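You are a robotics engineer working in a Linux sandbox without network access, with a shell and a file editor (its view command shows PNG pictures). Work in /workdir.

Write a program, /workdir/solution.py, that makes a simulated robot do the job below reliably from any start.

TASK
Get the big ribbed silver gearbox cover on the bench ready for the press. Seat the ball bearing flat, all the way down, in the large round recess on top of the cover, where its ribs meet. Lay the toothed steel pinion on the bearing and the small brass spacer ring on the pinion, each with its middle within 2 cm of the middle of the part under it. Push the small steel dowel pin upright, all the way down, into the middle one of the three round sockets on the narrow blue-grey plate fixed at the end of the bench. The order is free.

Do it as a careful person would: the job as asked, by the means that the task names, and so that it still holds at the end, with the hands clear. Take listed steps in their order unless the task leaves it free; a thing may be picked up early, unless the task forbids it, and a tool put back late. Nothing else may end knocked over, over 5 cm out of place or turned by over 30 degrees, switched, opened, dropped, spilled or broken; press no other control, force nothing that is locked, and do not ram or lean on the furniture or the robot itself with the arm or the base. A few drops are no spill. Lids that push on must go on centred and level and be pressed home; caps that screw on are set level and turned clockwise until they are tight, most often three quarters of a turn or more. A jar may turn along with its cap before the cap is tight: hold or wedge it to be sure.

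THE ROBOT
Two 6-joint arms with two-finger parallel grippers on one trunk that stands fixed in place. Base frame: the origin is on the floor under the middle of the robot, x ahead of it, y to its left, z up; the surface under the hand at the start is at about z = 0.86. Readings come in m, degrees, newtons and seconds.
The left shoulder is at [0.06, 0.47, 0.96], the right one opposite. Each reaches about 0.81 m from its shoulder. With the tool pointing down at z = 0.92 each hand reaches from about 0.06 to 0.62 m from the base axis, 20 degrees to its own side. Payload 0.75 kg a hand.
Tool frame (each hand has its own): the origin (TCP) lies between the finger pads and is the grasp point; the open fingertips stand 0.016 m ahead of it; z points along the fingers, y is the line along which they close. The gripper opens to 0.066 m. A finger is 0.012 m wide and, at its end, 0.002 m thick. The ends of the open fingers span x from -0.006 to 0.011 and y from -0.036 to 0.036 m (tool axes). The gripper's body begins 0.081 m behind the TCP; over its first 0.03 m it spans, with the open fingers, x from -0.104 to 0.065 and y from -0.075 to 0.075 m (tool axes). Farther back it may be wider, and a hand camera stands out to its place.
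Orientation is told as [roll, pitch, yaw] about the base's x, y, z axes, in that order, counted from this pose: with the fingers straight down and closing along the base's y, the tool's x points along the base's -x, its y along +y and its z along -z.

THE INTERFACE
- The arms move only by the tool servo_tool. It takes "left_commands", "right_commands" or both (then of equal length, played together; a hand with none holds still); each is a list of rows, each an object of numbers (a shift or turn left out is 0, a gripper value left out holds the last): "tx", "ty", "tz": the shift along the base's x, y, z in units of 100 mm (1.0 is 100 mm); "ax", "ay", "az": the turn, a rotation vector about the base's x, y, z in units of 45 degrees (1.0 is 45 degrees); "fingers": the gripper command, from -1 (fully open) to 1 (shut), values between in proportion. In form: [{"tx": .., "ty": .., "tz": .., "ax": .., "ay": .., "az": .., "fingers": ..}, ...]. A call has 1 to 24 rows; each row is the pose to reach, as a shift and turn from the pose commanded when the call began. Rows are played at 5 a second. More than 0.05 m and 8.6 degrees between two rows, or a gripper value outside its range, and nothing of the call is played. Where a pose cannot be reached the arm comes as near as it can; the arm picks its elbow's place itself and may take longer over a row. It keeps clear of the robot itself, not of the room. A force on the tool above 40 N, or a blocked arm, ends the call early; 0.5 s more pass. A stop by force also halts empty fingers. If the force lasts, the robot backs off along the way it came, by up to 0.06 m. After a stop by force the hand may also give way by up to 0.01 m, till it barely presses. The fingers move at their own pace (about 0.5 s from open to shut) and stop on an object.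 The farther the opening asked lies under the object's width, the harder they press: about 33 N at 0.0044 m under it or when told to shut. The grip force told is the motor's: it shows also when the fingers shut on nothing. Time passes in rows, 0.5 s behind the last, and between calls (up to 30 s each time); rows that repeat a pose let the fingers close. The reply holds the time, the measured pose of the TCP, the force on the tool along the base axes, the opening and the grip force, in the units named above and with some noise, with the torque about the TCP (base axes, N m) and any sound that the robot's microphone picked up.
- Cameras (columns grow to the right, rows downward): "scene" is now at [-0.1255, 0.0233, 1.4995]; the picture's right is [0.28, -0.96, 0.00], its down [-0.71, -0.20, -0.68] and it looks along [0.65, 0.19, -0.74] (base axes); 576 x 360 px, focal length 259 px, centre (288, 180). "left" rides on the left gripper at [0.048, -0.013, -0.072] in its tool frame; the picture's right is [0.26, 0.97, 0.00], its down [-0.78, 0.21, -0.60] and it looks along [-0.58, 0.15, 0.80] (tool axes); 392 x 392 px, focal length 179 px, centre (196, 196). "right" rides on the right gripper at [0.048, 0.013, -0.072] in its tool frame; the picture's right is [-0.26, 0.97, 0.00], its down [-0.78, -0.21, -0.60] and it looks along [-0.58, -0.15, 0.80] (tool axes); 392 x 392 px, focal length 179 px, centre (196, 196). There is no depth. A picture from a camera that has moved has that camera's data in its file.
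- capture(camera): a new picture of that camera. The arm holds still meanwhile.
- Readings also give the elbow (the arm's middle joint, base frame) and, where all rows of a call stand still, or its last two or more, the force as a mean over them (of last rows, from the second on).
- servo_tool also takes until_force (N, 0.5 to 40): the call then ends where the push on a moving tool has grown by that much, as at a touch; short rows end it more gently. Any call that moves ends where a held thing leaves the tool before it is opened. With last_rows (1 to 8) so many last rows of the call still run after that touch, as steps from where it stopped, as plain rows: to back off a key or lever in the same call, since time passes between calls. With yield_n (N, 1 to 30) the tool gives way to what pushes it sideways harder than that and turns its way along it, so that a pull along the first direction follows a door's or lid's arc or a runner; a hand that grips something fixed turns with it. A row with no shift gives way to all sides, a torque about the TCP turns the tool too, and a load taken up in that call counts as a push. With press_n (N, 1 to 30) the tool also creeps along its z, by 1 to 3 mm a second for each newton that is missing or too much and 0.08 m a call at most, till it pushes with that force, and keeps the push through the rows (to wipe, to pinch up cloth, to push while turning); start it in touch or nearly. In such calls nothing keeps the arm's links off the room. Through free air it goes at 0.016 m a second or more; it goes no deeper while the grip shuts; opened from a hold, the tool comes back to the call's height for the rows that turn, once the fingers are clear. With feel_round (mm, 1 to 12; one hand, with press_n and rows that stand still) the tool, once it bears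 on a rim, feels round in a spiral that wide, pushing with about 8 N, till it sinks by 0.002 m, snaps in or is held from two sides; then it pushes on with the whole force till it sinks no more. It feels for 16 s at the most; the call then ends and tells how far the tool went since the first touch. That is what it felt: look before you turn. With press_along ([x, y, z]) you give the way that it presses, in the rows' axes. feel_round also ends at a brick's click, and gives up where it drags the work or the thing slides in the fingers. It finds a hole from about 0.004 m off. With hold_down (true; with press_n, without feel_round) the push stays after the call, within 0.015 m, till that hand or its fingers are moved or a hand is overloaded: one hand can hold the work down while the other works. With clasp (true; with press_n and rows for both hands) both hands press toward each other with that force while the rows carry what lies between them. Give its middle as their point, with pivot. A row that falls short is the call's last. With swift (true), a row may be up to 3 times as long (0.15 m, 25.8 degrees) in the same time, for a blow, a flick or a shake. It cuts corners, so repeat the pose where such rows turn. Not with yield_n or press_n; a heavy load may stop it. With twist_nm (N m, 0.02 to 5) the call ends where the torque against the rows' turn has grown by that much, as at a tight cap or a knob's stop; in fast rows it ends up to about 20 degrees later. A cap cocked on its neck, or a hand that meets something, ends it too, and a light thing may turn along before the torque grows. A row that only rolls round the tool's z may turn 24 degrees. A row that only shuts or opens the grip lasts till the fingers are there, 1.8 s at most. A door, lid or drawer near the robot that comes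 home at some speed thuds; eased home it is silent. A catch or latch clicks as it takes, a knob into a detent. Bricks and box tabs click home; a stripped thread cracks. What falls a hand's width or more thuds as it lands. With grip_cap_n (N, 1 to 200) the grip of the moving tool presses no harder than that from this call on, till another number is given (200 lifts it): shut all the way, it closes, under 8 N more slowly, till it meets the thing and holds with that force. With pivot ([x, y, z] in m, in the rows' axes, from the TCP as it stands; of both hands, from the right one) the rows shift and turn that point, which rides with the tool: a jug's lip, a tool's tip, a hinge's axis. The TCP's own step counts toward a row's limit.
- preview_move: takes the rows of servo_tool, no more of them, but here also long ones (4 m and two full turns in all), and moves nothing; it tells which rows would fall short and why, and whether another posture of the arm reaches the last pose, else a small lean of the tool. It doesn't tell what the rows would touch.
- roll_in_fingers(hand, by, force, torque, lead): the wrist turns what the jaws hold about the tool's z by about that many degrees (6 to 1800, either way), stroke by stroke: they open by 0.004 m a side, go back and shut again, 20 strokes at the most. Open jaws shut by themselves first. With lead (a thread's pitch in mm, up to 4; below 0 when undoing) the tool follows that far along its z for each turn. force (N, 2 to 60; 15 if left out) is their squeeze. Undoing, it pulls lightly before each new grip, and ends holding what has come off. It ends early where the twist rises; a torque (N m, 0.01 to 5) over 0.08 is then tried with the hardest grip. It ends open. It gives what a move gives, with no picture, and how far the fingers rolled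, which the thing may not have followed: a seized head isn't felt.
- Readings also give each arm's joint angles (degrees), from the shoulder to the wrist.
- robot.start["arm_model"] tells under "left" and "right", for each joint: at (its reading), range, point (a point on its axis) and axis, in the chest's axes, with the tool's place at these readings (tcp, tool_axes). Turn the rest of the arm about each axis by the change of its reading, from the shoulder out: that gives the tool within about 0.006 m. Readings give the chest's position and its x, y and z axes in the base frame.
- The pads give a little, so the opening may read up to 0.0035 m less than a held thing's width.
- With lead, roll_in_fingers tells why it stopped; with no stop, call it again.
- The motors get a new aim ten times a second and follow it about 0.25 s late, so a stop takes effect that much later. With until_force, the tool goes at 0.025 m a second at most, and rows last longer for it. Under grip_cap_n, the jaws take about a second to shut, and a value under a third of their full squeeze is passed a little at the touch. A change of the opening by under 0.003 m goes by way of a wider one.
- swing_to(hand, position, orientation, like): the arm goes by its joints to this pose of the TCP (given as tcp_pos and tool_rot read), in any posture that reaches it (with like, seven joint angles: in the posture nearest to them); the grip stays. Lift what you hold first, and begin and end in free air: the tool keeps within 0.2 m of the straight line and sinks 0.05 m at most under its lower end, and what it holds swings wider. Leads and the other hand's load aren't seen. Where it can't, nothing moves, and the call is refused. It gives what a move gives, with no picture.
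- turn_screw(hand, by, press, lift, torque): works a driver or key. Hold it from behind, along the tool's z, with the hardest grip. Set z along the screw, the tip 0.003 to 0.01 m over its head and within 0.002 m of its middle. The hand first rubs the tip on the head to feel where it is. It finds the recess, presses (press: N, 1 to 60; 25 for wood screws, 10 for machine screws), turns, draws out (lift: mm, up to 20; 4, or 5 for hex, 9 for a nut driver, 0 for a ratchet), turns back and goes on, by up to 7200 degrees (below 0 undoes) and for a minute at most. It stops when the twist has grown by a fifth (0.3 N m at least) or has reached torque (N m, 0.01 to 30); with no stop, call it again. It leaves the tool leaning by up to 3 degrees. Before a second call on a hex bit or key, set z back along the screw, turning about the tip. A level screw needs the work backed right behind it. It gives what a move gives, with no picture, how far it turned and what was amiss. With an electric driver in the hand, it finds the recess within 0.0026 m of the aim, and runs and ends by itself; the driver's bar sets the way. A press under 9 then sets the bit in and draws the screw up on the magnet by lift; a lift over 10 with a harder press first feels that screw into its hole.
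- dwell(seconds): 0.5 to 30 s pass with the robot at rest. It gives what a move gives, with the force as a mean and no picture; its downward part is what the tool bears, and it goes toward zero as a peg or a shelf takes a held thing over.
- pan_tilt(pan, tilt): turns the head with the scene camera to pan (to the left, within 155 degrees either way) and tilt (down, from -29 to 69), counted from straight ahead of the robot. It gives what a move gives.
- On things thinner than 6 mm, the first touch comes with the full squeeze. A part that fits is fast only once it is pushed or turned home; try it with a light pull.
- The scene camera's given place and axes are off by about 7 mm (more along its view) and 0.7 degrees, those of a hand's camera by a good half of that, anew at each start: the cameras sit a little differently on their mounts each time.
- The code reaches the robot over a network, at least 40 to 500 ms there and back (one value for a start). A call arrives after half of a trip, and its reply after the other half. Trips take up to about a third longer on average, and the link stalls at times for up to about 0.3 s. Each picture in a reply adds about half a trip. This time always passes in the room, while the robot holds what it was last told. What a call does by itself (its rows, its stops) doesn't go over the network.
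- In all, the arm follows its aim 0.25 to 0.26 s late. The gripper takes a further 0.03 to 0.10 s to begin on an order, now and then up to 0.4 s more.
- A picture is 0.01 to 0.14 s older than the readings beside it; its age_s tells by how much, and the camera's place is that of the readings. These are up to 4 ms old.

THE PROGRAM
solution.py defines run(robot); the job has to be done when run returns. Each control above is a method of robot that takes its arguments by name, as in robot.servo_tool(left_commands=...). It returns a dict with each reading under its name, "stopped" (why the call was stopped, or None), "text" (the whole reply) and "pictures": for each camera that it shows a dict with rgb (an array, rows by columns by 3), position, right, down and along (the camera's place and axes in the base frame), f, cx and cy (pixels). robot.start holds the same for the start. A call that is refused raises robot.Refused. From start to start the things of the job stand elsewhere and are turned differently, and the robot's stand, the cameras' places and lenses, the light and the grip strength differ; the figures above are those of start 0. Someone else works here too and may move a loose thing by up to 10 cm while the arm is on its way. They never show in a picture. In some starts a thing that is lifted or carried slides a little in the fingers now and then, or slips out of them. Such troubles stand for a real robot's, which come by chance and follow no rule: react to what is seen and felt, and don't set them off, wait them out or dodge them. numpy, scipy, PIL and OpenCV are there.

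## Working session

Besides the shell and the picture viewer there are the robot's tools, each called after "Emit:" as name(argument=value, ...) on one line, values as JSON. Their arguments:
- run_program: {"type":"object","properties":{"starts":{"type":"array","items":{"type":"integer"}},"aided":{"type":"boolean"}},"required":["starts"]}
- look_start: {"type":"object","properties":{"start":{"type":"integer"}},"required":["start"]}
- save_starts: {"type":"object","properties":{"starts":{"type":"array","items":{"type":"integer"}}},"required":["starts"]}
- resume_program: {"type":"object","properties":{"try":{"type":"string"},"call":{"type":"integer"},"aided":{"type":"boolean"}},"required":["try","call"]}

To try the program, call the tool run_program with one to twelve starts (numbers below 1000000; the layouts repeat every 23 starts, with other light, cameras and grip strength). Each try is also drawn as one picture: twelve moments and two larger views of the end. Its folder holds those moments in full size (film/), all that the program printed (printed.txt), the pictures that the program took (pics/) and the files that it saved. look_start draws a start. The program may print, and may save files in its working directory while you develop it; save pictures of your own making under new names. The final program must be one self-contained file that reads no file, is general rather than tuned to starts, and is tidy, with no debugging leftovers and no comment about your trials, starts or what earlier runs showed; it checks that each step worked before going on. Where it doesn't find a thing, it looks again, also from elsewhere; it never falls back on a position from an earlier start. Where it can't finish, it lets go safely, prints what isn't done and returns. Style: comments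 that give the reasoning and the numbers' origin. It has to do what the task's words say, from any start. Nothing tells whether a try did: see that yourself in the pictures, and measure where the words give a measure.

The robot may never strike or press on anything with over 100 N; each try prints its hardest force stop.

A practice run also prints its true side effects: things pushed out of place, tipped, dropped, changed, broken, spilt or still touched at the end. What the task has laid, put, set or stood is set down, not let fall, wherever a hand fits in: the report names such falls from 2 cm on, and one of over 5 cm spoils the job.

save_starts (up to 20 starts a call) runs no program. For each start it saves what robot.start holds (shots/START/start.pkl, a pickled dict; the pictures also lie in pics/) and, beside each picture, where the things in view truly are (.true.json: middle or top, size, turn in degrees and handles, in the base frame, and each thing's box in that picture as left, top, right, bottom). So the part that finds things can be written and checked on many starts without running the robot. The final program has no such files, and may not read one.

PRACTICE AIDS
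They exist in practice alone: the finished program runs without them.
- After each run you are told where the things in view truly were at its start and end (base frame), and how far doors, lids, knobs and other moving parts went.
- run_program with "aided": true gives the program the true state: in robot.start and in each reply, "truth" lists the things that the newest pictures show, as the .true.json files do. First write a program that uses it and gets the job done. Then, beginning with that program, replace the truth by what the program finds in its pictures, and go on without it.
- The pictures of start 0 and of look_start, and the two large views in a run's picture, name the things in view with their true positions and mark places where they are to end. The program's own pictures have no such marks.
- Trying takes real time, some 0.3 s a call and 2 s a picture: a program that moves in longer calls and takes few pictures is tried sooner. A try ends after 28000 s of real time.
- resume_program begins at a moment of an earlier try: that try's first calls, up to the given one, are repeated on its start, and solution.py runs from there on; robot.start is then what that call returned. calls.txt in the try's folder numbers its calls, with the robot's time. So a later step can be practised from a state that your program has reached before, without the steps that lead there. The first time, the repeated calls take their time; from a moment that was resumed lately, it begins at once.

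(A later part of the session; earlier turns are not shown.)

View /workdir/v/a.png

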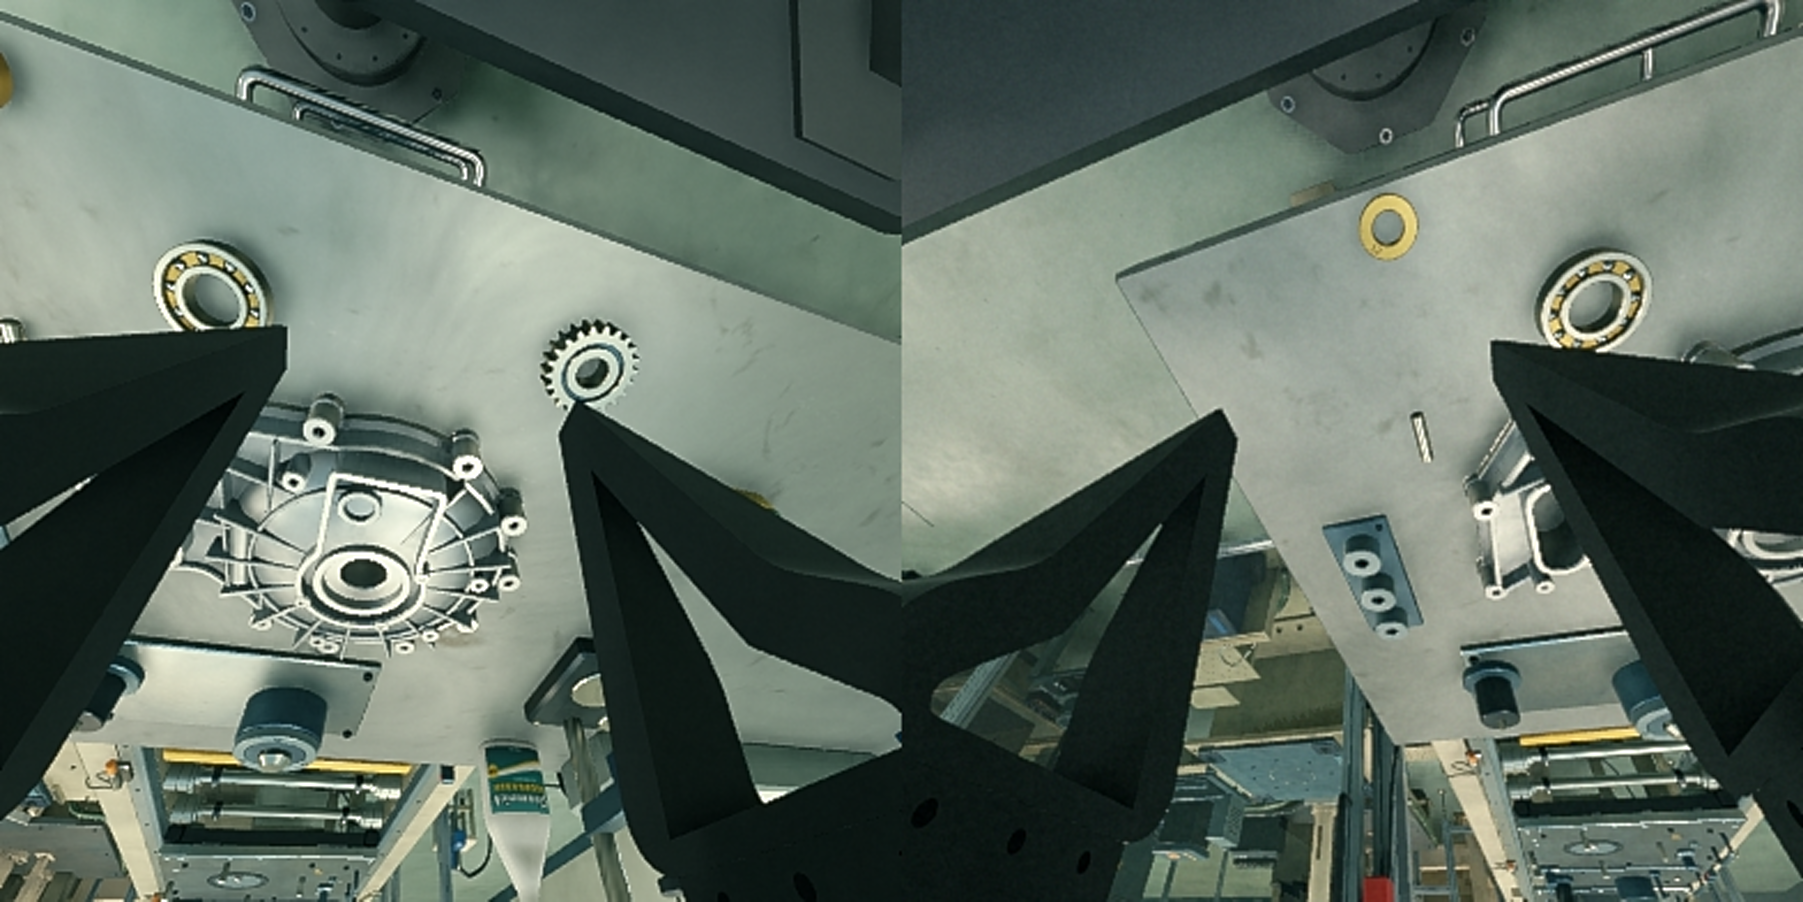

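View /workdir/v/b.png

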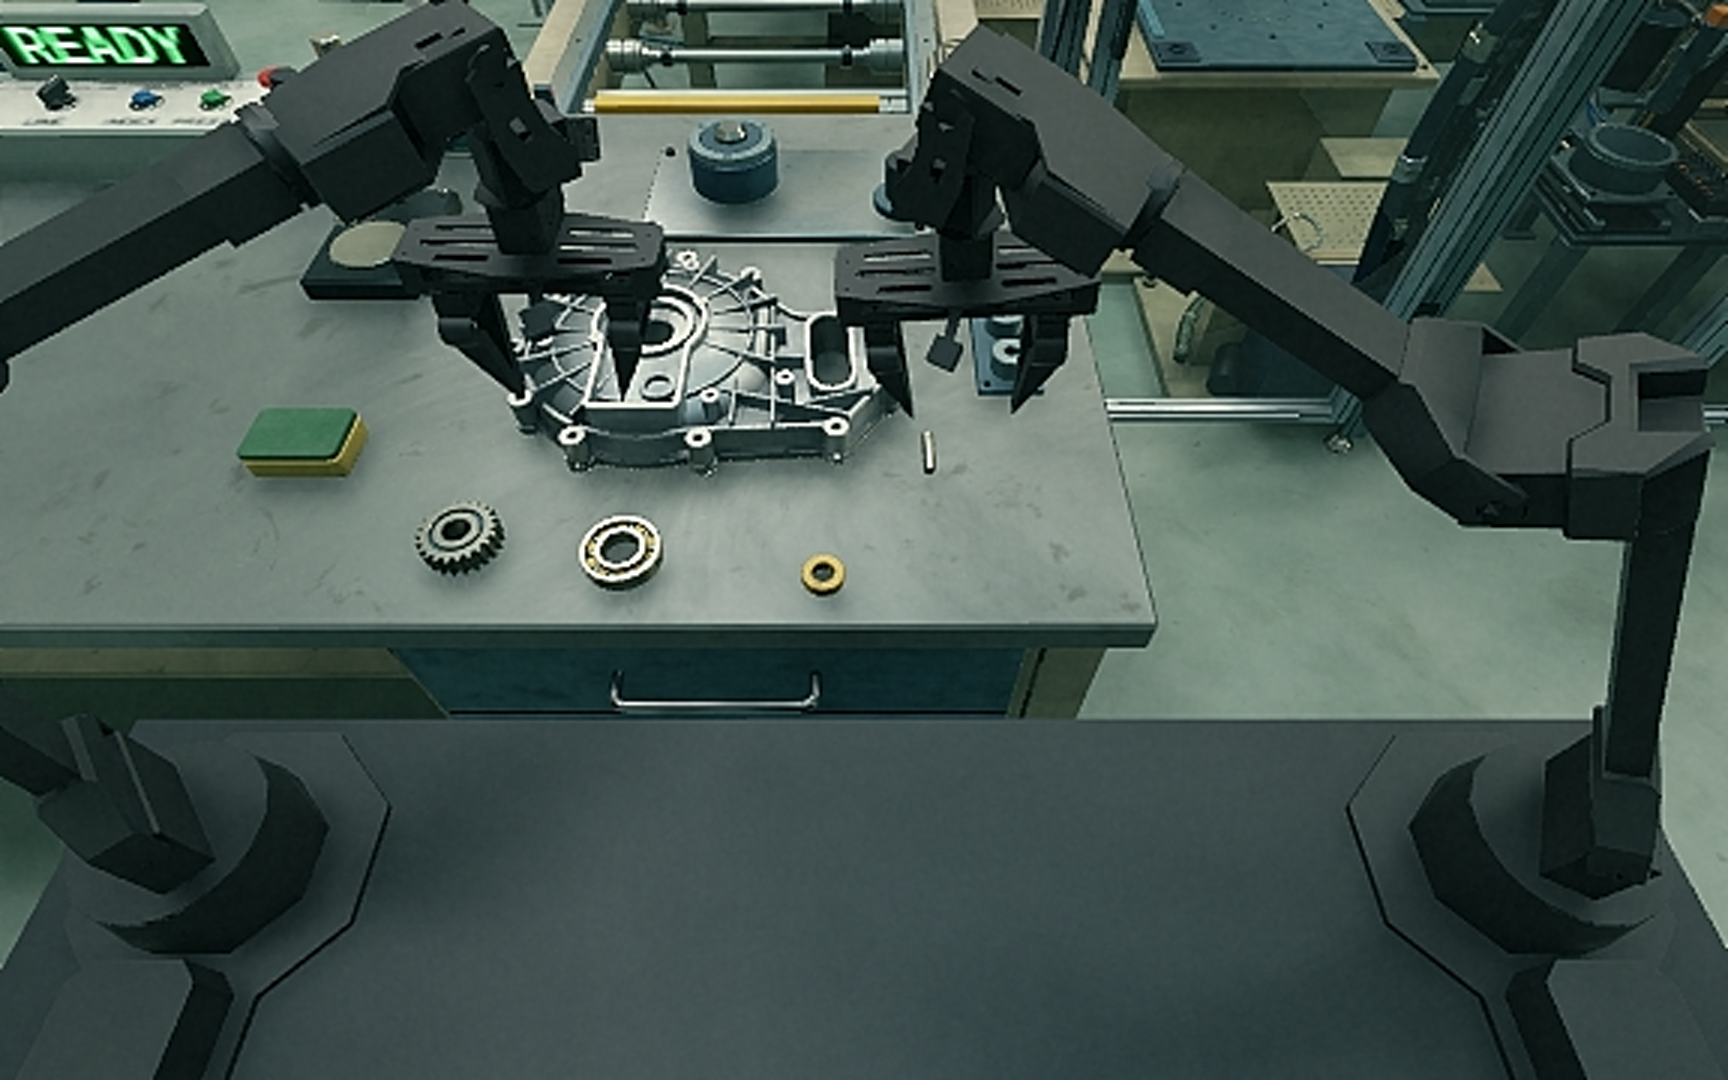

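```bash
cd /workdir; mkdir -p dev; cat > dev/x0.py <<'E'
import numpy as np, pickle, time
from scipy.spatial.transform import Rotation as Rot
R0=np.diag([-1.,1,-1])
def rot(v): return Rot.from_rotvec(v).as_matrix()
def rv(R): return Rot.from_matrix(R).as_rotvec()
def ori(az,tilt,spin=0):
    "tool leaning outward by tilt towards azimuth az, then spun about its own z"
    return rot([0,0,np.radians(az)])@rot([0,-np.radians(tilt),0])@R0@rot([0,0,np.radians(spin)])
class B:
    def __init__(s,robot):
        s.r=robot; s.last=robot.start; s.log=[]; s.truth={}; s.take(robot.start,'start')
    def take(s,rep,tag=''):
        s.last=rep
        for t in rep.get('truth',[]) or []: s.truth[t['name']]=t
        s.log.append((tag,rep)); return rep
    def pose(s,h):
        return np.array(s.last[h+'_tcp_pos']),Rot.from_euler('xyz',s.last[h+'_tool_rot'],degrees=True).as_matrix()@R0
    def rel(s,h,dp,dr=(0,0,0),g=None,step=0.03,astep=7.5,hold=0,**kw):
        dp=np.array(dp,float);dr=np.array(dr,float)
        n=max(1,int(np.ceil(max(np.linalg.norm(dp)/step,np.degrees(np.linalg.norm(dr))/astep))))
        k=int(np.ceil(n/(24-hold))); n=int(np.ceil(n/k))
        for j in range(k):
            rows=[]
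            for i in list(range(1,n+1))+[n]*hold:
                a=dp*i/n/k*10;b=np.degrees(dr)*i/n/k/45
                row=dict(tx=a[0],ty=a[1],tz=a[2],ax=b[0],ay=b[1],az=b[2])
                if g is not None: row['fingers']=g
                rows.append({k_:float(v) for k_,v in row.items()})
            rep=s.take(s.r.servo_tool(**{h+'_commands':rows},**kw),'servo')
            if rep['stopped']: print('STOP',rep['stopped']);break
        return rep
    def go(s,h,p,R=None,it=1,**kw):
        for i in range(it):
            p0,R1=s.pose(h)
            rep=s.rel(h,np.array(p)-p0,rv(R@R1.T) if R is not None else (0,0,0),**kw)
            p0,R1=s.pose(h)
            print(h,'err',np.round((p0-p)*1000,1),np.round(np.degrees(rv(R1@R.T)),1) if R is not None else '',rep[h+'_wrist_force'],rep[h+'_joint angles'])
        return rep
    def cap(s,c,tag=''):
        return s.take(s.r.capture(camera=c),'cap '+tag)
    def save(s): pickle.dump(s.log,open('log.pkl','wb'))
    def T(s,n):
        t=s.truth[n]; return np.array(t.get('centre',t.get('top')))
def grip(w): return float(np.clip(1-2*w/0.066,-1,1))
E
cat dev/x0.py > solution.py; cat >> solution.py <<'E'
def run(robot):
    b=B(robot)
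    seat=b.T('cover bearing seat');br=b.T('ball bearing');pi=b.T('steel pinion');so=b.T('middle dowel socket');pin=b.T('dowel pin');sp=b.T('twelve millimetre brass spacer')
    rep=b.go('left',seat+[-0.04,0.02,0.10],ori(-25,0),it=2)
    print(rep['text']); print(rep.keys(), rep['pictures'].keys())
    rep=b.cap('left','seat1'); print(rep['text'])
    b.go('left',seat+[-0.01,0.0,0.05],ori(-25,0),it=2); b.cap('left','seat2')
    b.go('left',seat+[-0.08,0.03,0.06],ori(-25,0),it=1); b.cap('left','seat3')
    b.go('left',pi+[0,0,0.12],ori(-25,0),it=1)
    b.go('left',pi+[0.01,0,0.04],ori(-25,0),it=2); b.cap('left','pinion')
    b.go('left',pi+[0,0,0.12],ori(-25,0),it=1)
    b.go('right',so+[-0.06,-0.02,0.14],ori(20,10),it=1); b.cap('right','so1')
    b.go('right',so+[-0.02,-0.01,0.07],ori(20,20),it=2); b.cap('right','so2')
    b.go('right',so+[-0.06,-0.02,0.14],ori(20,10),it=1)
    b.go('right',pin+[0,0,0.05],ori(0,0),it=2); b.cap('right','pin')
    b.go('right',sp+[0,0,0.12],ori(0,0),it=1)
    b.go('right',sp+[0,0,0.04],ori(0,0),it=2); b.cap('right','spacer')
    b.go('right',[0.3,-0.3,1.1],ori(0,0),it=1)
    b.go('left',br+[0,0,0.12],ori(-45,0),it=1)
    b.go('left',br+[0.005,0,0.04],ori(-45,0),it=2); b.cap('left','bearing')
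    b.go('left',br+[0.005,0,0.06],ori(-45,0),g=1,hold=3); b.cap('left','closed'); b.cap('scene')
    b.save()
E
```

```text
(no output)
```

Emit:
run_program(starts=[0], aided=true)

```text
start 0: the program crashed; ended at 3 s after 3 calls; force stops 0; side effects: none; picture: runs/003_start0/film.png
truly, at the start (base frame, m): ball bearing middle [0.365, 0.076, 0.868], turned -93.0 degrees; cover bearing seat top [0.57, 0.22, 0.911], turned -44.0 degrees; steel pinion middle [0.34, 0.35, 0.871], turned 103.0 degrees; twelve millimetre brass spacer middle [0.277, -0.049, 0.866], turned 42.0 degrees; dowel pin middle [0.445, -0.06, 0.866], turned -90.0 degrees; middle dowel socket top [0.63, -0.15, 0.868], turned -90.0 degrees; gearbox cover middle [0.575, 0.171, 0.895], turned -90.0 degrees; upper bench drawer middle [0.439, 0.147, 0.713], slid to 0.0 (shut 0.0, open 0.38); sponge middle [0.45, 0.55, 0.876]
truly, at the end (base frame, m): ball bearing middle [0.365, 0.076, 0.868], turned -93.0 degrees; cover bearing seat top [0.57, 0.22, 0.911], turned -44.0 degrees; steel pinion middle [0.34, 0.35, 0.871], turned 103.0 degrees; twelve millimetre brass spacer middle [0.277, -0.049, 0.866], turned 42.0 degrees; dowel pin middle [0.445, -0.06, 0.866], turned -90.0 degrees; middle dowel socket top [0.63, -0.15, 0.868], turned -90.0 degrees; gearbox cover middle [0.575, 0.171, 0.895], turned -90.0 degrees; upper bench drawer middle [0.439, 0.147, 0.713], slid to 0.0 (shut 0.0, open 0.38); sponge middle [0.45, 0.55, 0.876]; gauge plunger middle [0.75, 0.58, 1.006], slid to -0.0 (shut 0.0, open 0.035)
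truly, parts that move: upper bench drawer slides from 0 (shut) to 380 (open) mm: 0 at the start, 0 to 0 on the way, 0 at the end; gauge plunger slides from 0 (shut) to 35 (open) mm: -0 at the start, -0 to -0 on the way, -0 at the end
left err [-4.2  0.8 -1.7] [-0.6  0.5  0.2] [-23.7, 11.3, -9.6] [25.9, 35.4, 0.0, 47.2, 0.7, 97.7, 1.2]
left err [0.5 0.3 0.9] [-0.2  0.2 -0.2] [-24.8, 12.7, -10.2] [25.9, 37.0, 0.0, 43.7, 0.3, 99.4, 0.7]
t: 3.2
left_tcp_pos: [0.5305, 0.2403, 1.0119]
left_tool_rot: [-0.3, 0.1, -25.2]
left_wrist_force: [-24.8, 12.7, -10.2]
left_ft_torque: [-0.2, -0.21, 0.02]
left_grip_width: 0.0659
left_gripper_force: 0.2
left_joint angles: [25.9, 37.0, 0.0, 43.7, 0.3, 99.4, 0.7]
left_elbow: [0.2651, 0.3701, 1.164]
right_tcp_pos: [0.2831, -0.0621, 1.0969]
right_tool_rot: [-0.6, 0.3, 0.1]
right_wrist_force: [0.1, -0.4, -0.2]
right_ft_torque: [-0.09, 0.06, 0.0]
right_grip_width: 0.0659
right_gripper_force: 0.0
right_joint angles: [61.3, 25.1, 0.0, 47.4, 0.1, 108.2, 61.2]
right_elbow: [0.147, -0.3111, 1.206]
left joints allow a turn about the tool's z of: [170.0, -170.0]
chest position: [0.0, 0.0, 0.9601]
chest axes: [[1.0, 0.0, 0.0], [0.0, 1.0, 0.0], [0.0, 0.0, 1.0]]
head pan, tilt: [16.0, 47.5]
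dict_keys(['stopped', 'text', 't', 'left_tcp_pos', 'left_tool_rot', 'left_wrist_force', 'left_ft_torque', 'left_grip_width', 'left_gripper_force', 'left_joint angles', 'left_elbow', 'right_tcp_pos', 'right_tool_rot', 'right_wrist_force', 'right_ft_torque', 'right_grip_width', 'right_gripper_force', 'right_joint angles', 'right_elbow', "left joints allow a turn about the tool's z of", 'chest position', 'chest axes', 'head pan, tilt', 'truth', 'pictures']) dict_keys([])
taken
Traceback (most recent call last):
  File "solution.py", line 51, in run
    b.go('left',seat+[-0.01,0.0,0.05],ori(-25,0),it=2); b.cap('left','seat2')
    ~~~~^^^^^^^^^^^^^^^^^^^^^^^^^^^^^^^^^^^^^^^^^^^^^^
  File "solution.py", line 34, in go
    p0,R1=s.pose(h)
          ~~~~~~^^^
  File "solution.py", line 17, in pose
    return np.array(s.last[h+'_tcp_pos']),Rot.from_euler('xyz',s.last[h+'_tool_rot'],degrees=True).as_matrix()@R0
                    ~~~~~~^^^^^^^^^^^^^^
KeyError: 'left_tcp_pos'
```

```bash
cd /workdir; sed -i 's/        s.last=rep$/        s.last={**s.last,**rep}/; s/s.log.append((tag,rep)); return rep/s.log.append((tag,{**s.last,"pictures":rep.get("pictures",{}),"truth":rep.get("truth")})); return rep/' dev/x0.py solution.py; sed -i "/print(rep\['text'\]); print(rep.keys/d; s/; print(rep\['text'\])/; print(rep.keys())/" solution.py; ls runs/003_start0 runs/003_start0/*/ | head -40
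```

```text
runs/003_start0:
calls.txt
film
film.png
pics
printed.txt
solution.py

runs/003_start0/film/:
00_0s.png
01_0s.png
02_0s.png
03_0s.png
04_0s.png
05_0s.png
06_3s.png
07_3s.png
08_3s.png
09_3s.png
10_3s.png
11_3s.png

runs/003_start0/pics/:
000_left.json
000_left.png
000_right.json
000_right.png
000_scene.json
000_scene.png
003_left.json
003_left.png
```

Emit:
run_program(starts=[0], aided=true)

```text
start 0: the program ran to its end; ended at 36 s after 34 calls; force stops 0; side effects: none; picture: runs/004_start0/film.png
truly, at the start (base frame, m): ball bearing middle [0.365, 0.076, 0.868], turned -93.0 degrees; cover bearing seat top [0.57, 0.22, 0.911], turned -44.0 degrees; steel pinion middle [0.34, 0.35, 0.871], turned 103.0 degrees; twelve millimetre brass spacer middle [0.277, -0.049, 0.866], turned 42.0 degrees; dowel pin middle [0.445, -0.06, 0.866], turned -90.0 degrees; middle dowel socket top [0.63, -0.15, 0.868], turned -90.0 degrees; gearbox cover middle [0.575, 0.171, 0.895], turned -90.0 degrees; upper bench drawer middle [0.439, 0.147, 0.713], slid to 0.0 (shut 0.0, open 0.38); sponge middle [0.45, 0.55, 0.876]
truly, at the end (base frame, m): ball bearing middle [0.365, 0.076, 0.868], turned -93.0 degrees; steel pinion middle [0.34, 0.35, 0.871], turned 103.0 degrees; twelve millimetre brass spacer middle [0.277, -0.049, 0.866], turned 42.0 degrees; dowel pin middle [0.445, -0.06, 0.866], turned -90.0 degrees; middle dowel socket top [0.63, -0.15, 0.868], turned -90.0 degrees; gearbox cover middle [0.575, 0.171, 0.895], turned -90.0 degrees; upper bench drawer middle [0.439, 0.147, 0.713], slid to 0.0 (shut 0.0, open 0.38); lower bench drawer middle [0.439, 0.147, 0.556], slid to 0.0 (shut 0.0, open 0.38)
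truly, parts that move: upper bench drawer slides from 0 (shut) to 380 (open) mm: 0 at the start, 0 to 0 on the way, 0 at the end; gauge plunger slides from 0 (shut) to 35 (open) mm: -0 at the start, -0 to -0 on the way, -0 at the end; lower bench drawer slides from 0 (shut) to 380 (open) mm: 0 at the start, 0 to 0 on the way, 0 at the end
left err [-4.2  0.8 -1.7] [-0.6  0.5  0.2] [-23.7, 11.3, -9.6] [25.9, 35.4, 0.0, 47.2, 0.7, 97.7, 1.2]
left err [0.5 0.3 0.9] [-0.2  0.2 -0.2] [-24.8, 12.7, -10.2] [25.9, 37.0, 0.0, 43.7, 0.3, 99.4, 0.7]
dict_keys(['stopped', 'text', 'taken', 'truth', 'pictures'])
left err [-0.4  0.5 -0.8] [ 0.4  0.3 -0.2] [-26.1, 14.3, -7.0] [26.6, 48.2, 0.0, 33.4, -0.2, 98.9, 1.3]
left err [ 2.  -0.6 -0.6] [ 0.2 -0.1  0.2] [-4.4, 2.6, 2.0] [26.6, 48.6, 0.0, 32.4, -0.2, 99.0, 1.7]
left err [ 5.4 -1.2 -9.2] [0.3 0.7 0.1] [20.7, -8.8, 2.3] [26.9, 28.0, 0.0, 68.7, 0.0, 84.1, 2.0]
left err [-2.9 -2.7  8.7] [-0.5 -0.4 -0. ] [11.6, -6.5, 1.7] [23.7, -9.6, 0.0, 112.4, 0.3, 76.7, -1.4]
left err [-3.1  1.7 11.1] [-0.6 -1.3 -0.1] [1.5, -1.6, 6.1] [22.4, -3.5, 0.0, 121.6, 0.0, 60.6, -2.8]
left err [-3.   2.5 -4.8] [ 0.3  0.7 -0.1] [-12.6, 3.3, -1.8] [22.3, -0.7, 0.0, 121.8, -0.1, 59.7, -2.8]
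left err [ 4.9  1.  -9.9] [ 0.5  1.2 -0.1] [0.1, 0.3, -7.6] [22.6, -6.5, 0.0, 112.7, 0.1, 75.1, -2.5]
right err [-6.3 -4.5 -1.8] [ 0.   1.4 -0. ] [-11.0, -6.5, -2.5] [30.8, 53.0, 0.0, 15.4, -1.1, 103.1, 10.4]
right err [  2.2   2.1 -18.9] [-0.3  1.2  0.3] [29.7, 17.9, 2.5] [30.4, 51.2, 0.0, 37.5, -3.2, 72.8, 10.5]
right err [ 1.5 -1.3 -3.4] [-0.3 -0.  -0.1] [31.7, 18.2, 3.4] [30.4, 49.0, 0.0, 39.0, -4.0, 72.5, 11.0]
right err [14.5  1.6  1.5] [ 1.9 -4.5 -0.1] [-12.6, -8.7, -3.2] [30.7, 52.5, 0.0, 16.5, -2.5, 96.3, 10.2]
right err [-0.4 -1.   2.7] [-0.2 -0.9 -0. ] [1.7, 1.0, 1.8] [47.0, 46.9, 0.0, 43.7, -0.7, 89.0, 47.0]
right err [-3.   0.4  0.7] [-0.2  0.1 -0.2] [-19.9, -22.1, -4.8] [47.1, 47.4, 0.0, 43.0, 0.0, 89.7, 47.2]
right err [  7.7   2.5 -15.3] [-1.4  0.8  0.1] [10.4, 18.9, 0.9] [62.0, 26.4, 0.0, 69.6, 0.1, 85.6, 61.9]
right err [-3.  -3.4  6.2] [ 0.1 -0.1  0.1] [8.9, 15.1, 0.5] [62.9, 25.7, 0.0, 82.3, 0.0, 71.9, 62.7]
right err [-2.3 -1.5  4.8] [ 0.7 -0.4  0.1] [1.9, 2.6, 0.9] [62.9, 25.6, 0.0, 82.6, 0.0, 70.9, 62.8]
right err [ 1.   6.7 -1.7] [ 0.2  0.9 -0. ] [1.3, 1.0, -8.4] [35.8, -10.7, 0.0, 94.5, 0.7, 96.8, 35.8]
left err [-0.5  2.7  1.2] [-0.4 -0.7  0.4] [-12.7, 17.1, -6.7] [52.2, 28.0, 0.0, 63.6, -0.3, 87.7, 7.6]
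left err [-0.7 -3.9  4.1] [-0.2 -0.5  0. ] [3.5, -2.9, 5.6] [52.2, 32.3, 0.0, 71.3, -0.2, 76.0, 7.3]
left err [-1.9 -1.  -0.3] [ 0.   0.1 -0.5] [2.4, -4.0, 5.4] [52.0, 32.3, 0.0, 72.1, 0.1, 75.7, 6.4]
left err [ -1.7   2.2 -10.7] [ 1.   1.  -0.2] [-9.3, 10.7, -5.4] [51.7, 32.2, 0.0, 70.2, 0.1, 78.9, 6.5]
```

```bash
cd /workdir; ls runs/004_start0 runs/004_start0/pics | tr '\n' ' '; cat > dev/mont.py <<'E'
import sys,cv2,numpy as np
# usage: mont.py out scale cols files...
out,sc,cols=sys.argv[1],float(sys.argv[2]),int(sys.argv[3]); ims=[]
for f in sys.argv[4:]:
    crop=None
    if ':' in f: f,c=f.split(':'); crop=list(map(int,c.split(',')))
    im=cv2.imread(f)
    if crop: im=im[crop[1]:crop[3],crop[0]:crop[2]]
    im=cv2.resize(im,None,fx=sc,fy=sc,interpolation=cv2.INTER_CUBIC if sc>1 else cv2.INTER_AREA)
    cv2.putText(im,'/'.join(f.split('/')[-3::2]),(3,12),0,0.45,(0,255,255),1); ims.append(im)
h=max(i.shape[0] for i in ims);w=max(i.shape[1] for i in ims)
rows=(len(ims)+cols-1)//cols; M=np.zeros((rows*h,cols*w,3),np.uint8)
for k,i in enumerate(ims): M[k//cols*h:k//cols*h+i.shape[0],k%cols*w:k%cols*w+i.shape[1]]=i
cv2.imwrite(out,M)
E
cd runs/004_start0/pics; python3 /workdir/dev/mont.py /workdir/v/a.png 1.15 4 $(ls *left.png *right.png | grep -v ^000)
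```

```text
runs/004_start0: calls.txt film film.png log.pkl pics printed.txt solution.py  runs/004_start0/pics: 000_left.json 000_left.png 000_right.json 000_right.png 000_scene.json 000_scene.png 003_left.json 003_left.png 007_left.json 007_left.png 009_left.json 009_left.png 014_left.json 014_left.png 017_right.json 017_right.png 021_right.json 021_right.png 026_right.json 026_right.png 030_right.json 030_right.png 036_left.json 036_left.png 039_left.json 039_left.png 040_scene.json 040_scene.png 
```

View /workdir/v/a.png

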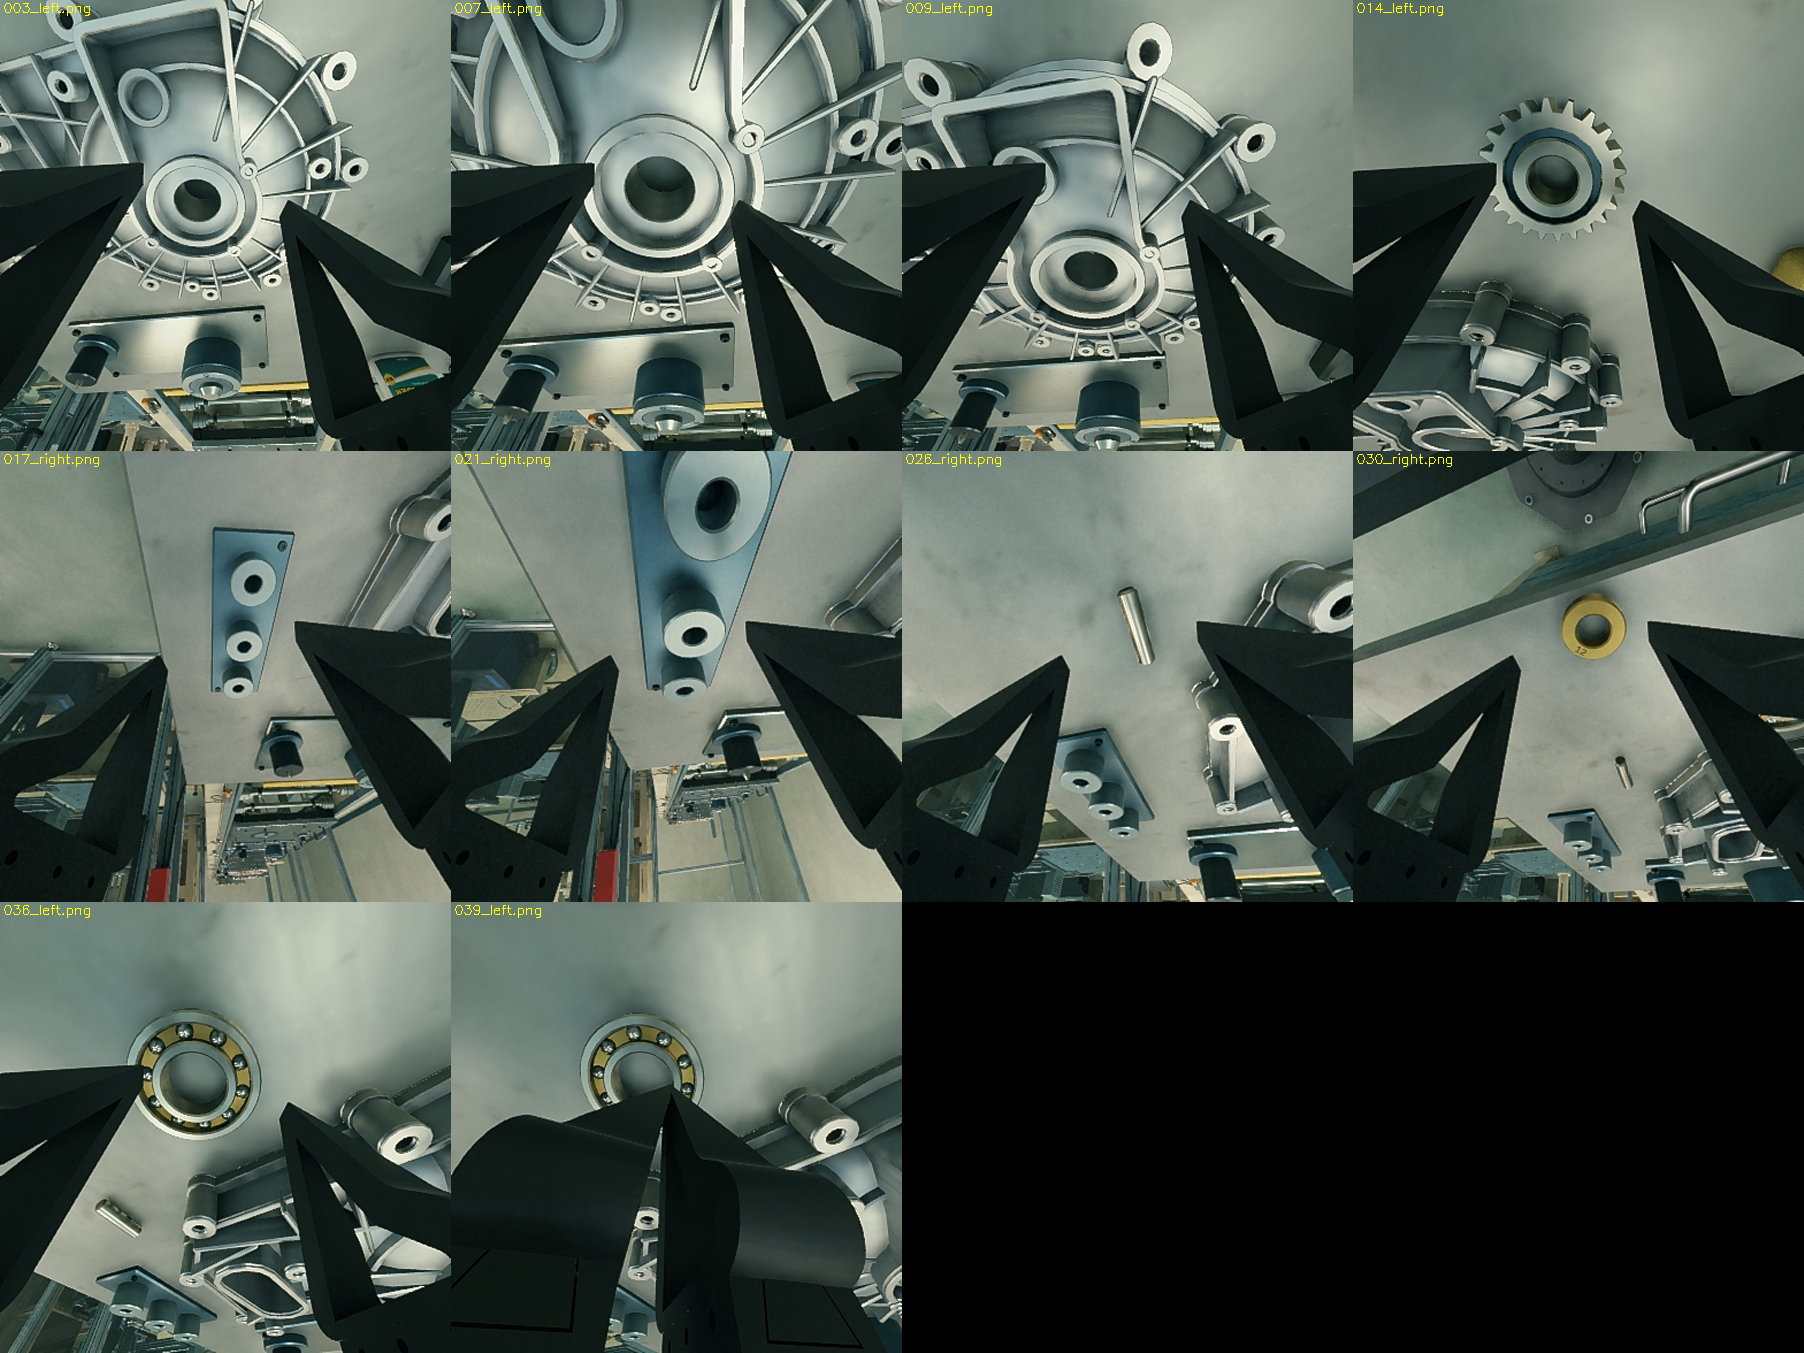

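```bash
cd /workdir/runs/004_start0/pics; python3 /workdir/dev/mont.py /workdir/v/a.png 4 2 007_left.png:80,70,290,260 009_left.png:60,150,270,340 036_left.png:70,60,280,250 021_right.png:110,40,320,230
```

```text
(no output)
```

View /workdir/v/a.png

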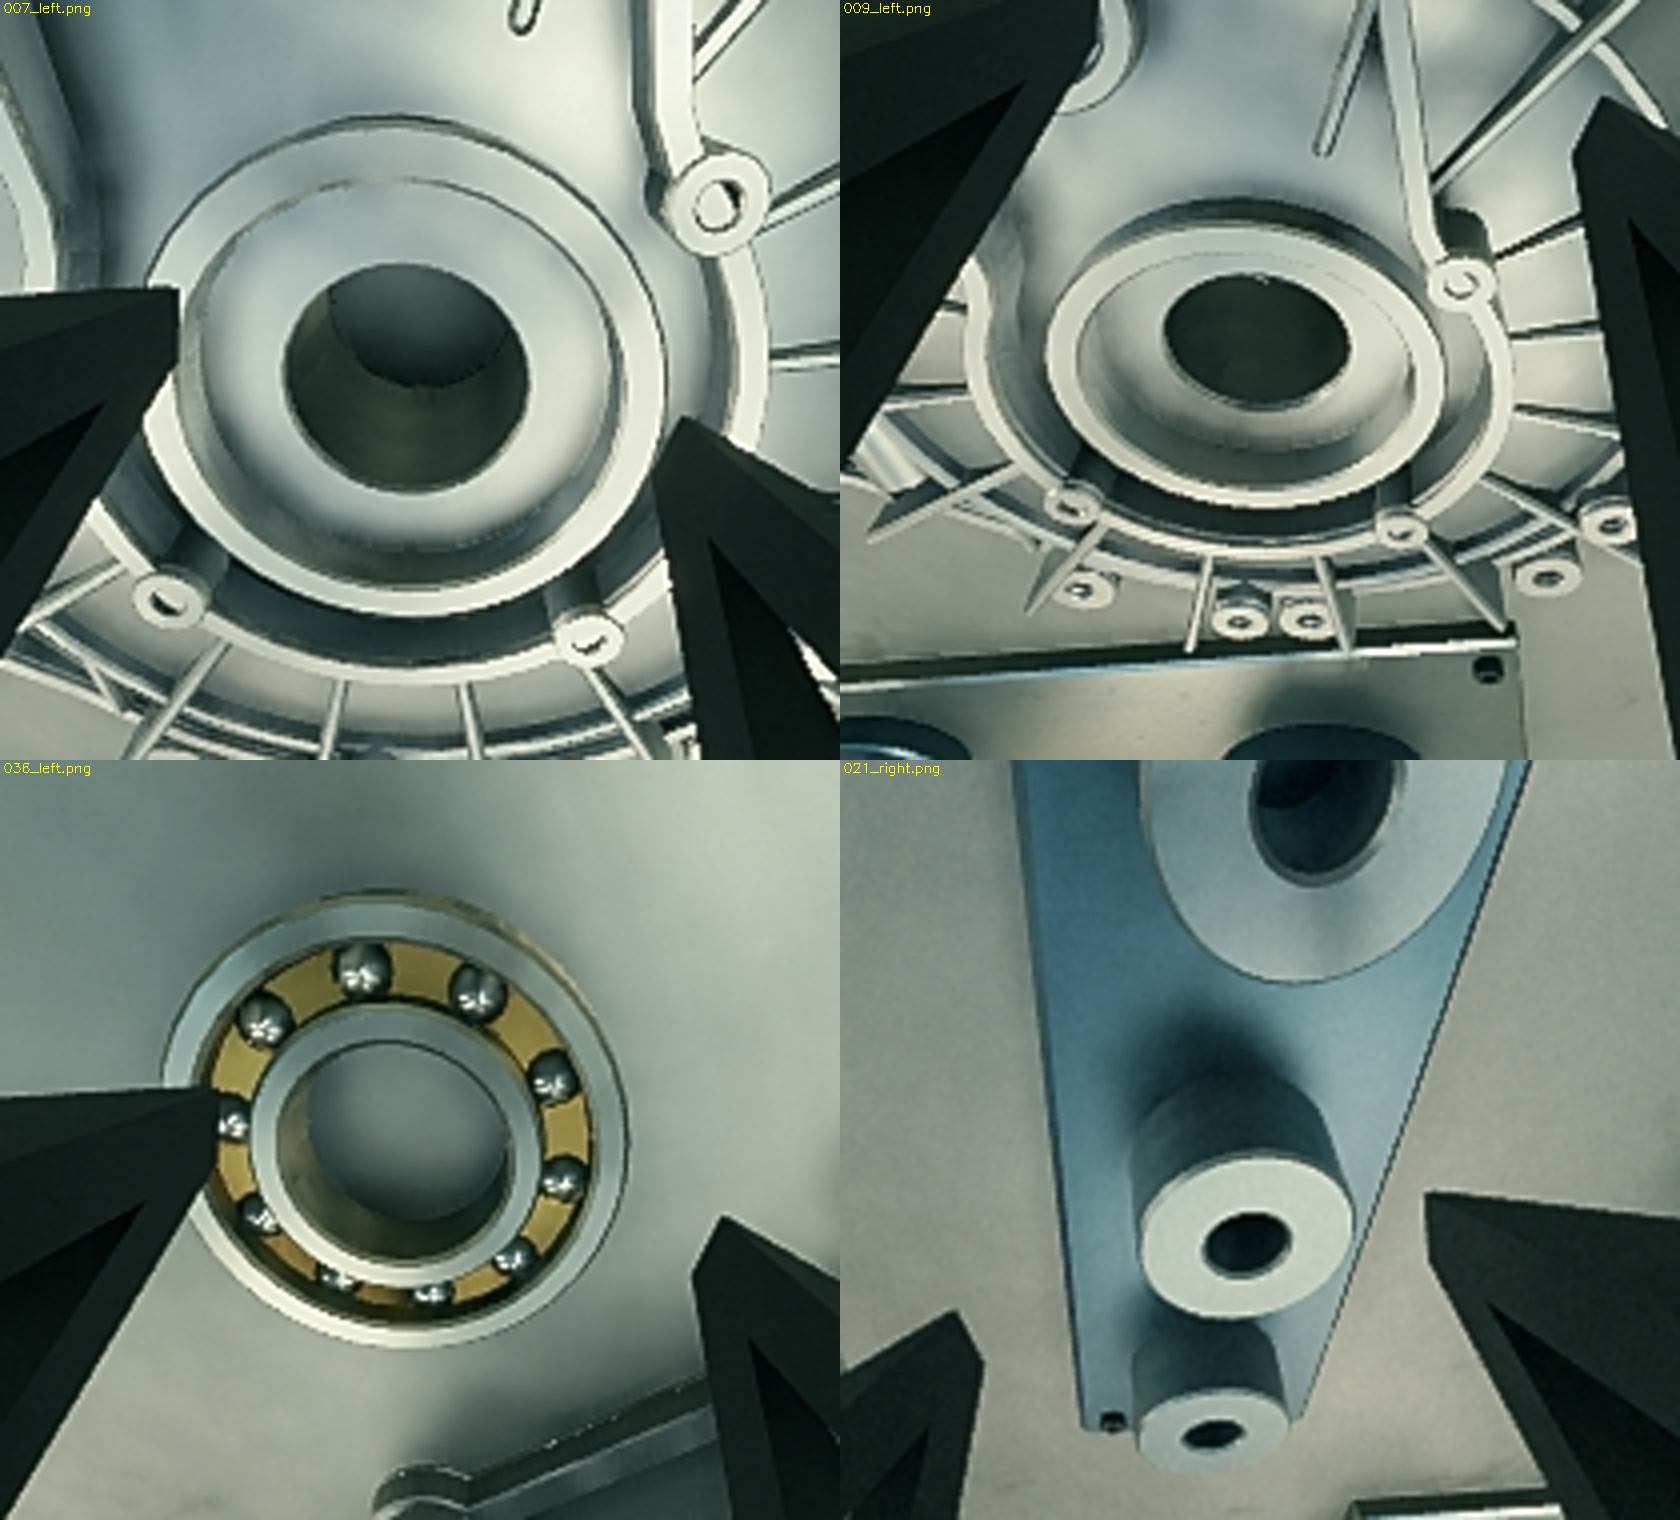

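```bash
cd /workdir
cat dev/x0.py > solution.py; cat >> solution.py <<'E'
def run(robot):
    b=B(robot)
    cmd={h:b.pose(h) for h in ('left','right')}
    rec=[]
    def note(h,tag): rec.append((tag,h,cmd[h][0].copy(),cmd[h][1].copy(),{k:v for k,v in b.last.items() if k not in('pictures','truth','text','arm_model')}))
    def to(h,p,R,tag,dw=0,**kw):
        b.rel(h,p-cmd[h][0],rv(R@cmd[h][1].T),**kw); cmd[h]=(np.array(p),R); note(h,tag)
        for i in range(dw): b.take(robot.dwell(seconds=0.5)); note(h,tag+' dwell')
    seat=b.T('cover bearing seat');so=b.T('middle dowel socket')
    for h,P,R in (('left',seat+[0,0,0.07],ori(-26,20)),('right',so+[0,0,0.09],ori(29,45))):
        to(h,P+[0,0,0.05],R,'go',dw=4)
        to(h,P,R,'go',dw=4)
        for ax in range(3):
            e=np.eye(3)[ax]
            for s in list(range(2,13,2))+list(range(10,-13,-2))+list(range(-10,1,2)):
                to(h,P+e*s*0.001*(1.5 if ax==2 else 1),R,'ramp%d'%ax,hold=3)
        for ax in range(3):
            e=np.eye(3)[ax]
            for s in [1,2,3,2,1,0,-1,-2,-3,-2,-1,0]:
                to(h,P,rot(e*np.radians(s))@R,'rramp%d'%ax,hold=3)
        to(h,P+[0,0,0.05],R,'go',dw=2)
    rng=np.random.default_rng(0)
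    for k in range(22):
        az=rng.uniform(-110,50) if k%2 else rng.uniform(-50,0); 
        p=seat+[rng.uniform(-0.12,-0.01),rng.uniform(-0.05,0.07),rng.uniform(0.05,0.17)]
        tl=rng.uniform(0,25)
        R=ori(-26,tl,-(az+26))
        if p[2]>seat[2]+0.1: p[0]-=0.03
        to('left',p,R,'view',hold=4); b.cap('left','cover')
    to('left',np.array([0.3,0.4,1.15]),ori(0,0),'go')
    for k in range(16):
        p=so+[rng.uniform(-0.13,0.0),rng.uniform(-0.06,0.02),rng.uniform(0.07,0.16)]
        tl=np.clip((p[0]-0.52)*350,0,45)+rng.uniform(0,5)
        R=ori(29,tl,-160+k*20)
        to('right',p,R,'view',hold=4); b.cap('right','plate')
    pickle.dump(rec,open('rec.pkl','wb'))
    b.save()
E
```

```text
(no output)
```

Emit:
run_program(starts=[0], aided=true)

```text
start 0: the program ran to its end; ended at 454 s after 320 calls; force stops 0; side effects: none; picture: runs/005_start0/film.png
truly, at the start (base frame, m): ball bearing middle [0.365, 0.076, 0.868], turned -93.0 degrees; cover bearing seat top [0.57, 0.22, 0.911], turned -44.0 degrees; steel pinion middle [0.34, 0.35, 0.871], turned 103.0 degrees; twelve millimetre brass spacer middle [0.277, -0.049, 0.866], turned 42.0 degrees; dowel pin middle [0.445, -0.06, 0.866], turned -90.0 degrees; middle dowel socket top [0.63, -0.15, 0.868], turned -90.0 degrees; gearbox cover middle [0.575, 0.171, 0.895], turned -90.0 degrees; upper bench drawer middle [0.439, 0.147, 0.713], slid to 0.0 (shut 0.0, open 0.38); sponge middle [0.45, 0.55, 0.876]
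truly, at the end (base frame, m): ball bearing middle [0.365, 0.076, 0.868], turned -93.0 degrees; cover bearing seat top [0.57, 0.22, 0.911], turned -44.0 degrees; steel pinion middle [0.34, 0.35, 0.871], turned 103.0 degrees; twelve millimetre brass spacer middle [0.277, -0.049, 0.866], turned 42.0 degrees; dowel pin middle [0.445, -0.06, 0.866], turned -90.0 degrees; middle dowel socket top [0.63, -0.15, 0.868], turned -90.0 degrees; gearbox cover middle [0.575, 0.171, 0.895], turned -90.0 degrees; sponge middle [0.45, 0.55, 0.876]; upper bench drawer middle [0.439, 0.147, 0.713], slid to 0.0 (shut 0.0, open 0.38)
truly, parts that move: upper bench drawer slides from 0 (shut) to 380 (open) mm: 0 at the start, 0 to 0 on the way, 0 at the end; gauge plunger slides from 0 (shut) to 35 (open) mm: -0 at the start, -0 to -0 on the way, -0 at the end; lower bench drawer slides from 0 (shut) to 380 (open) mm: 0 at the start, 0 to 0 on the way, 0 at the end
```

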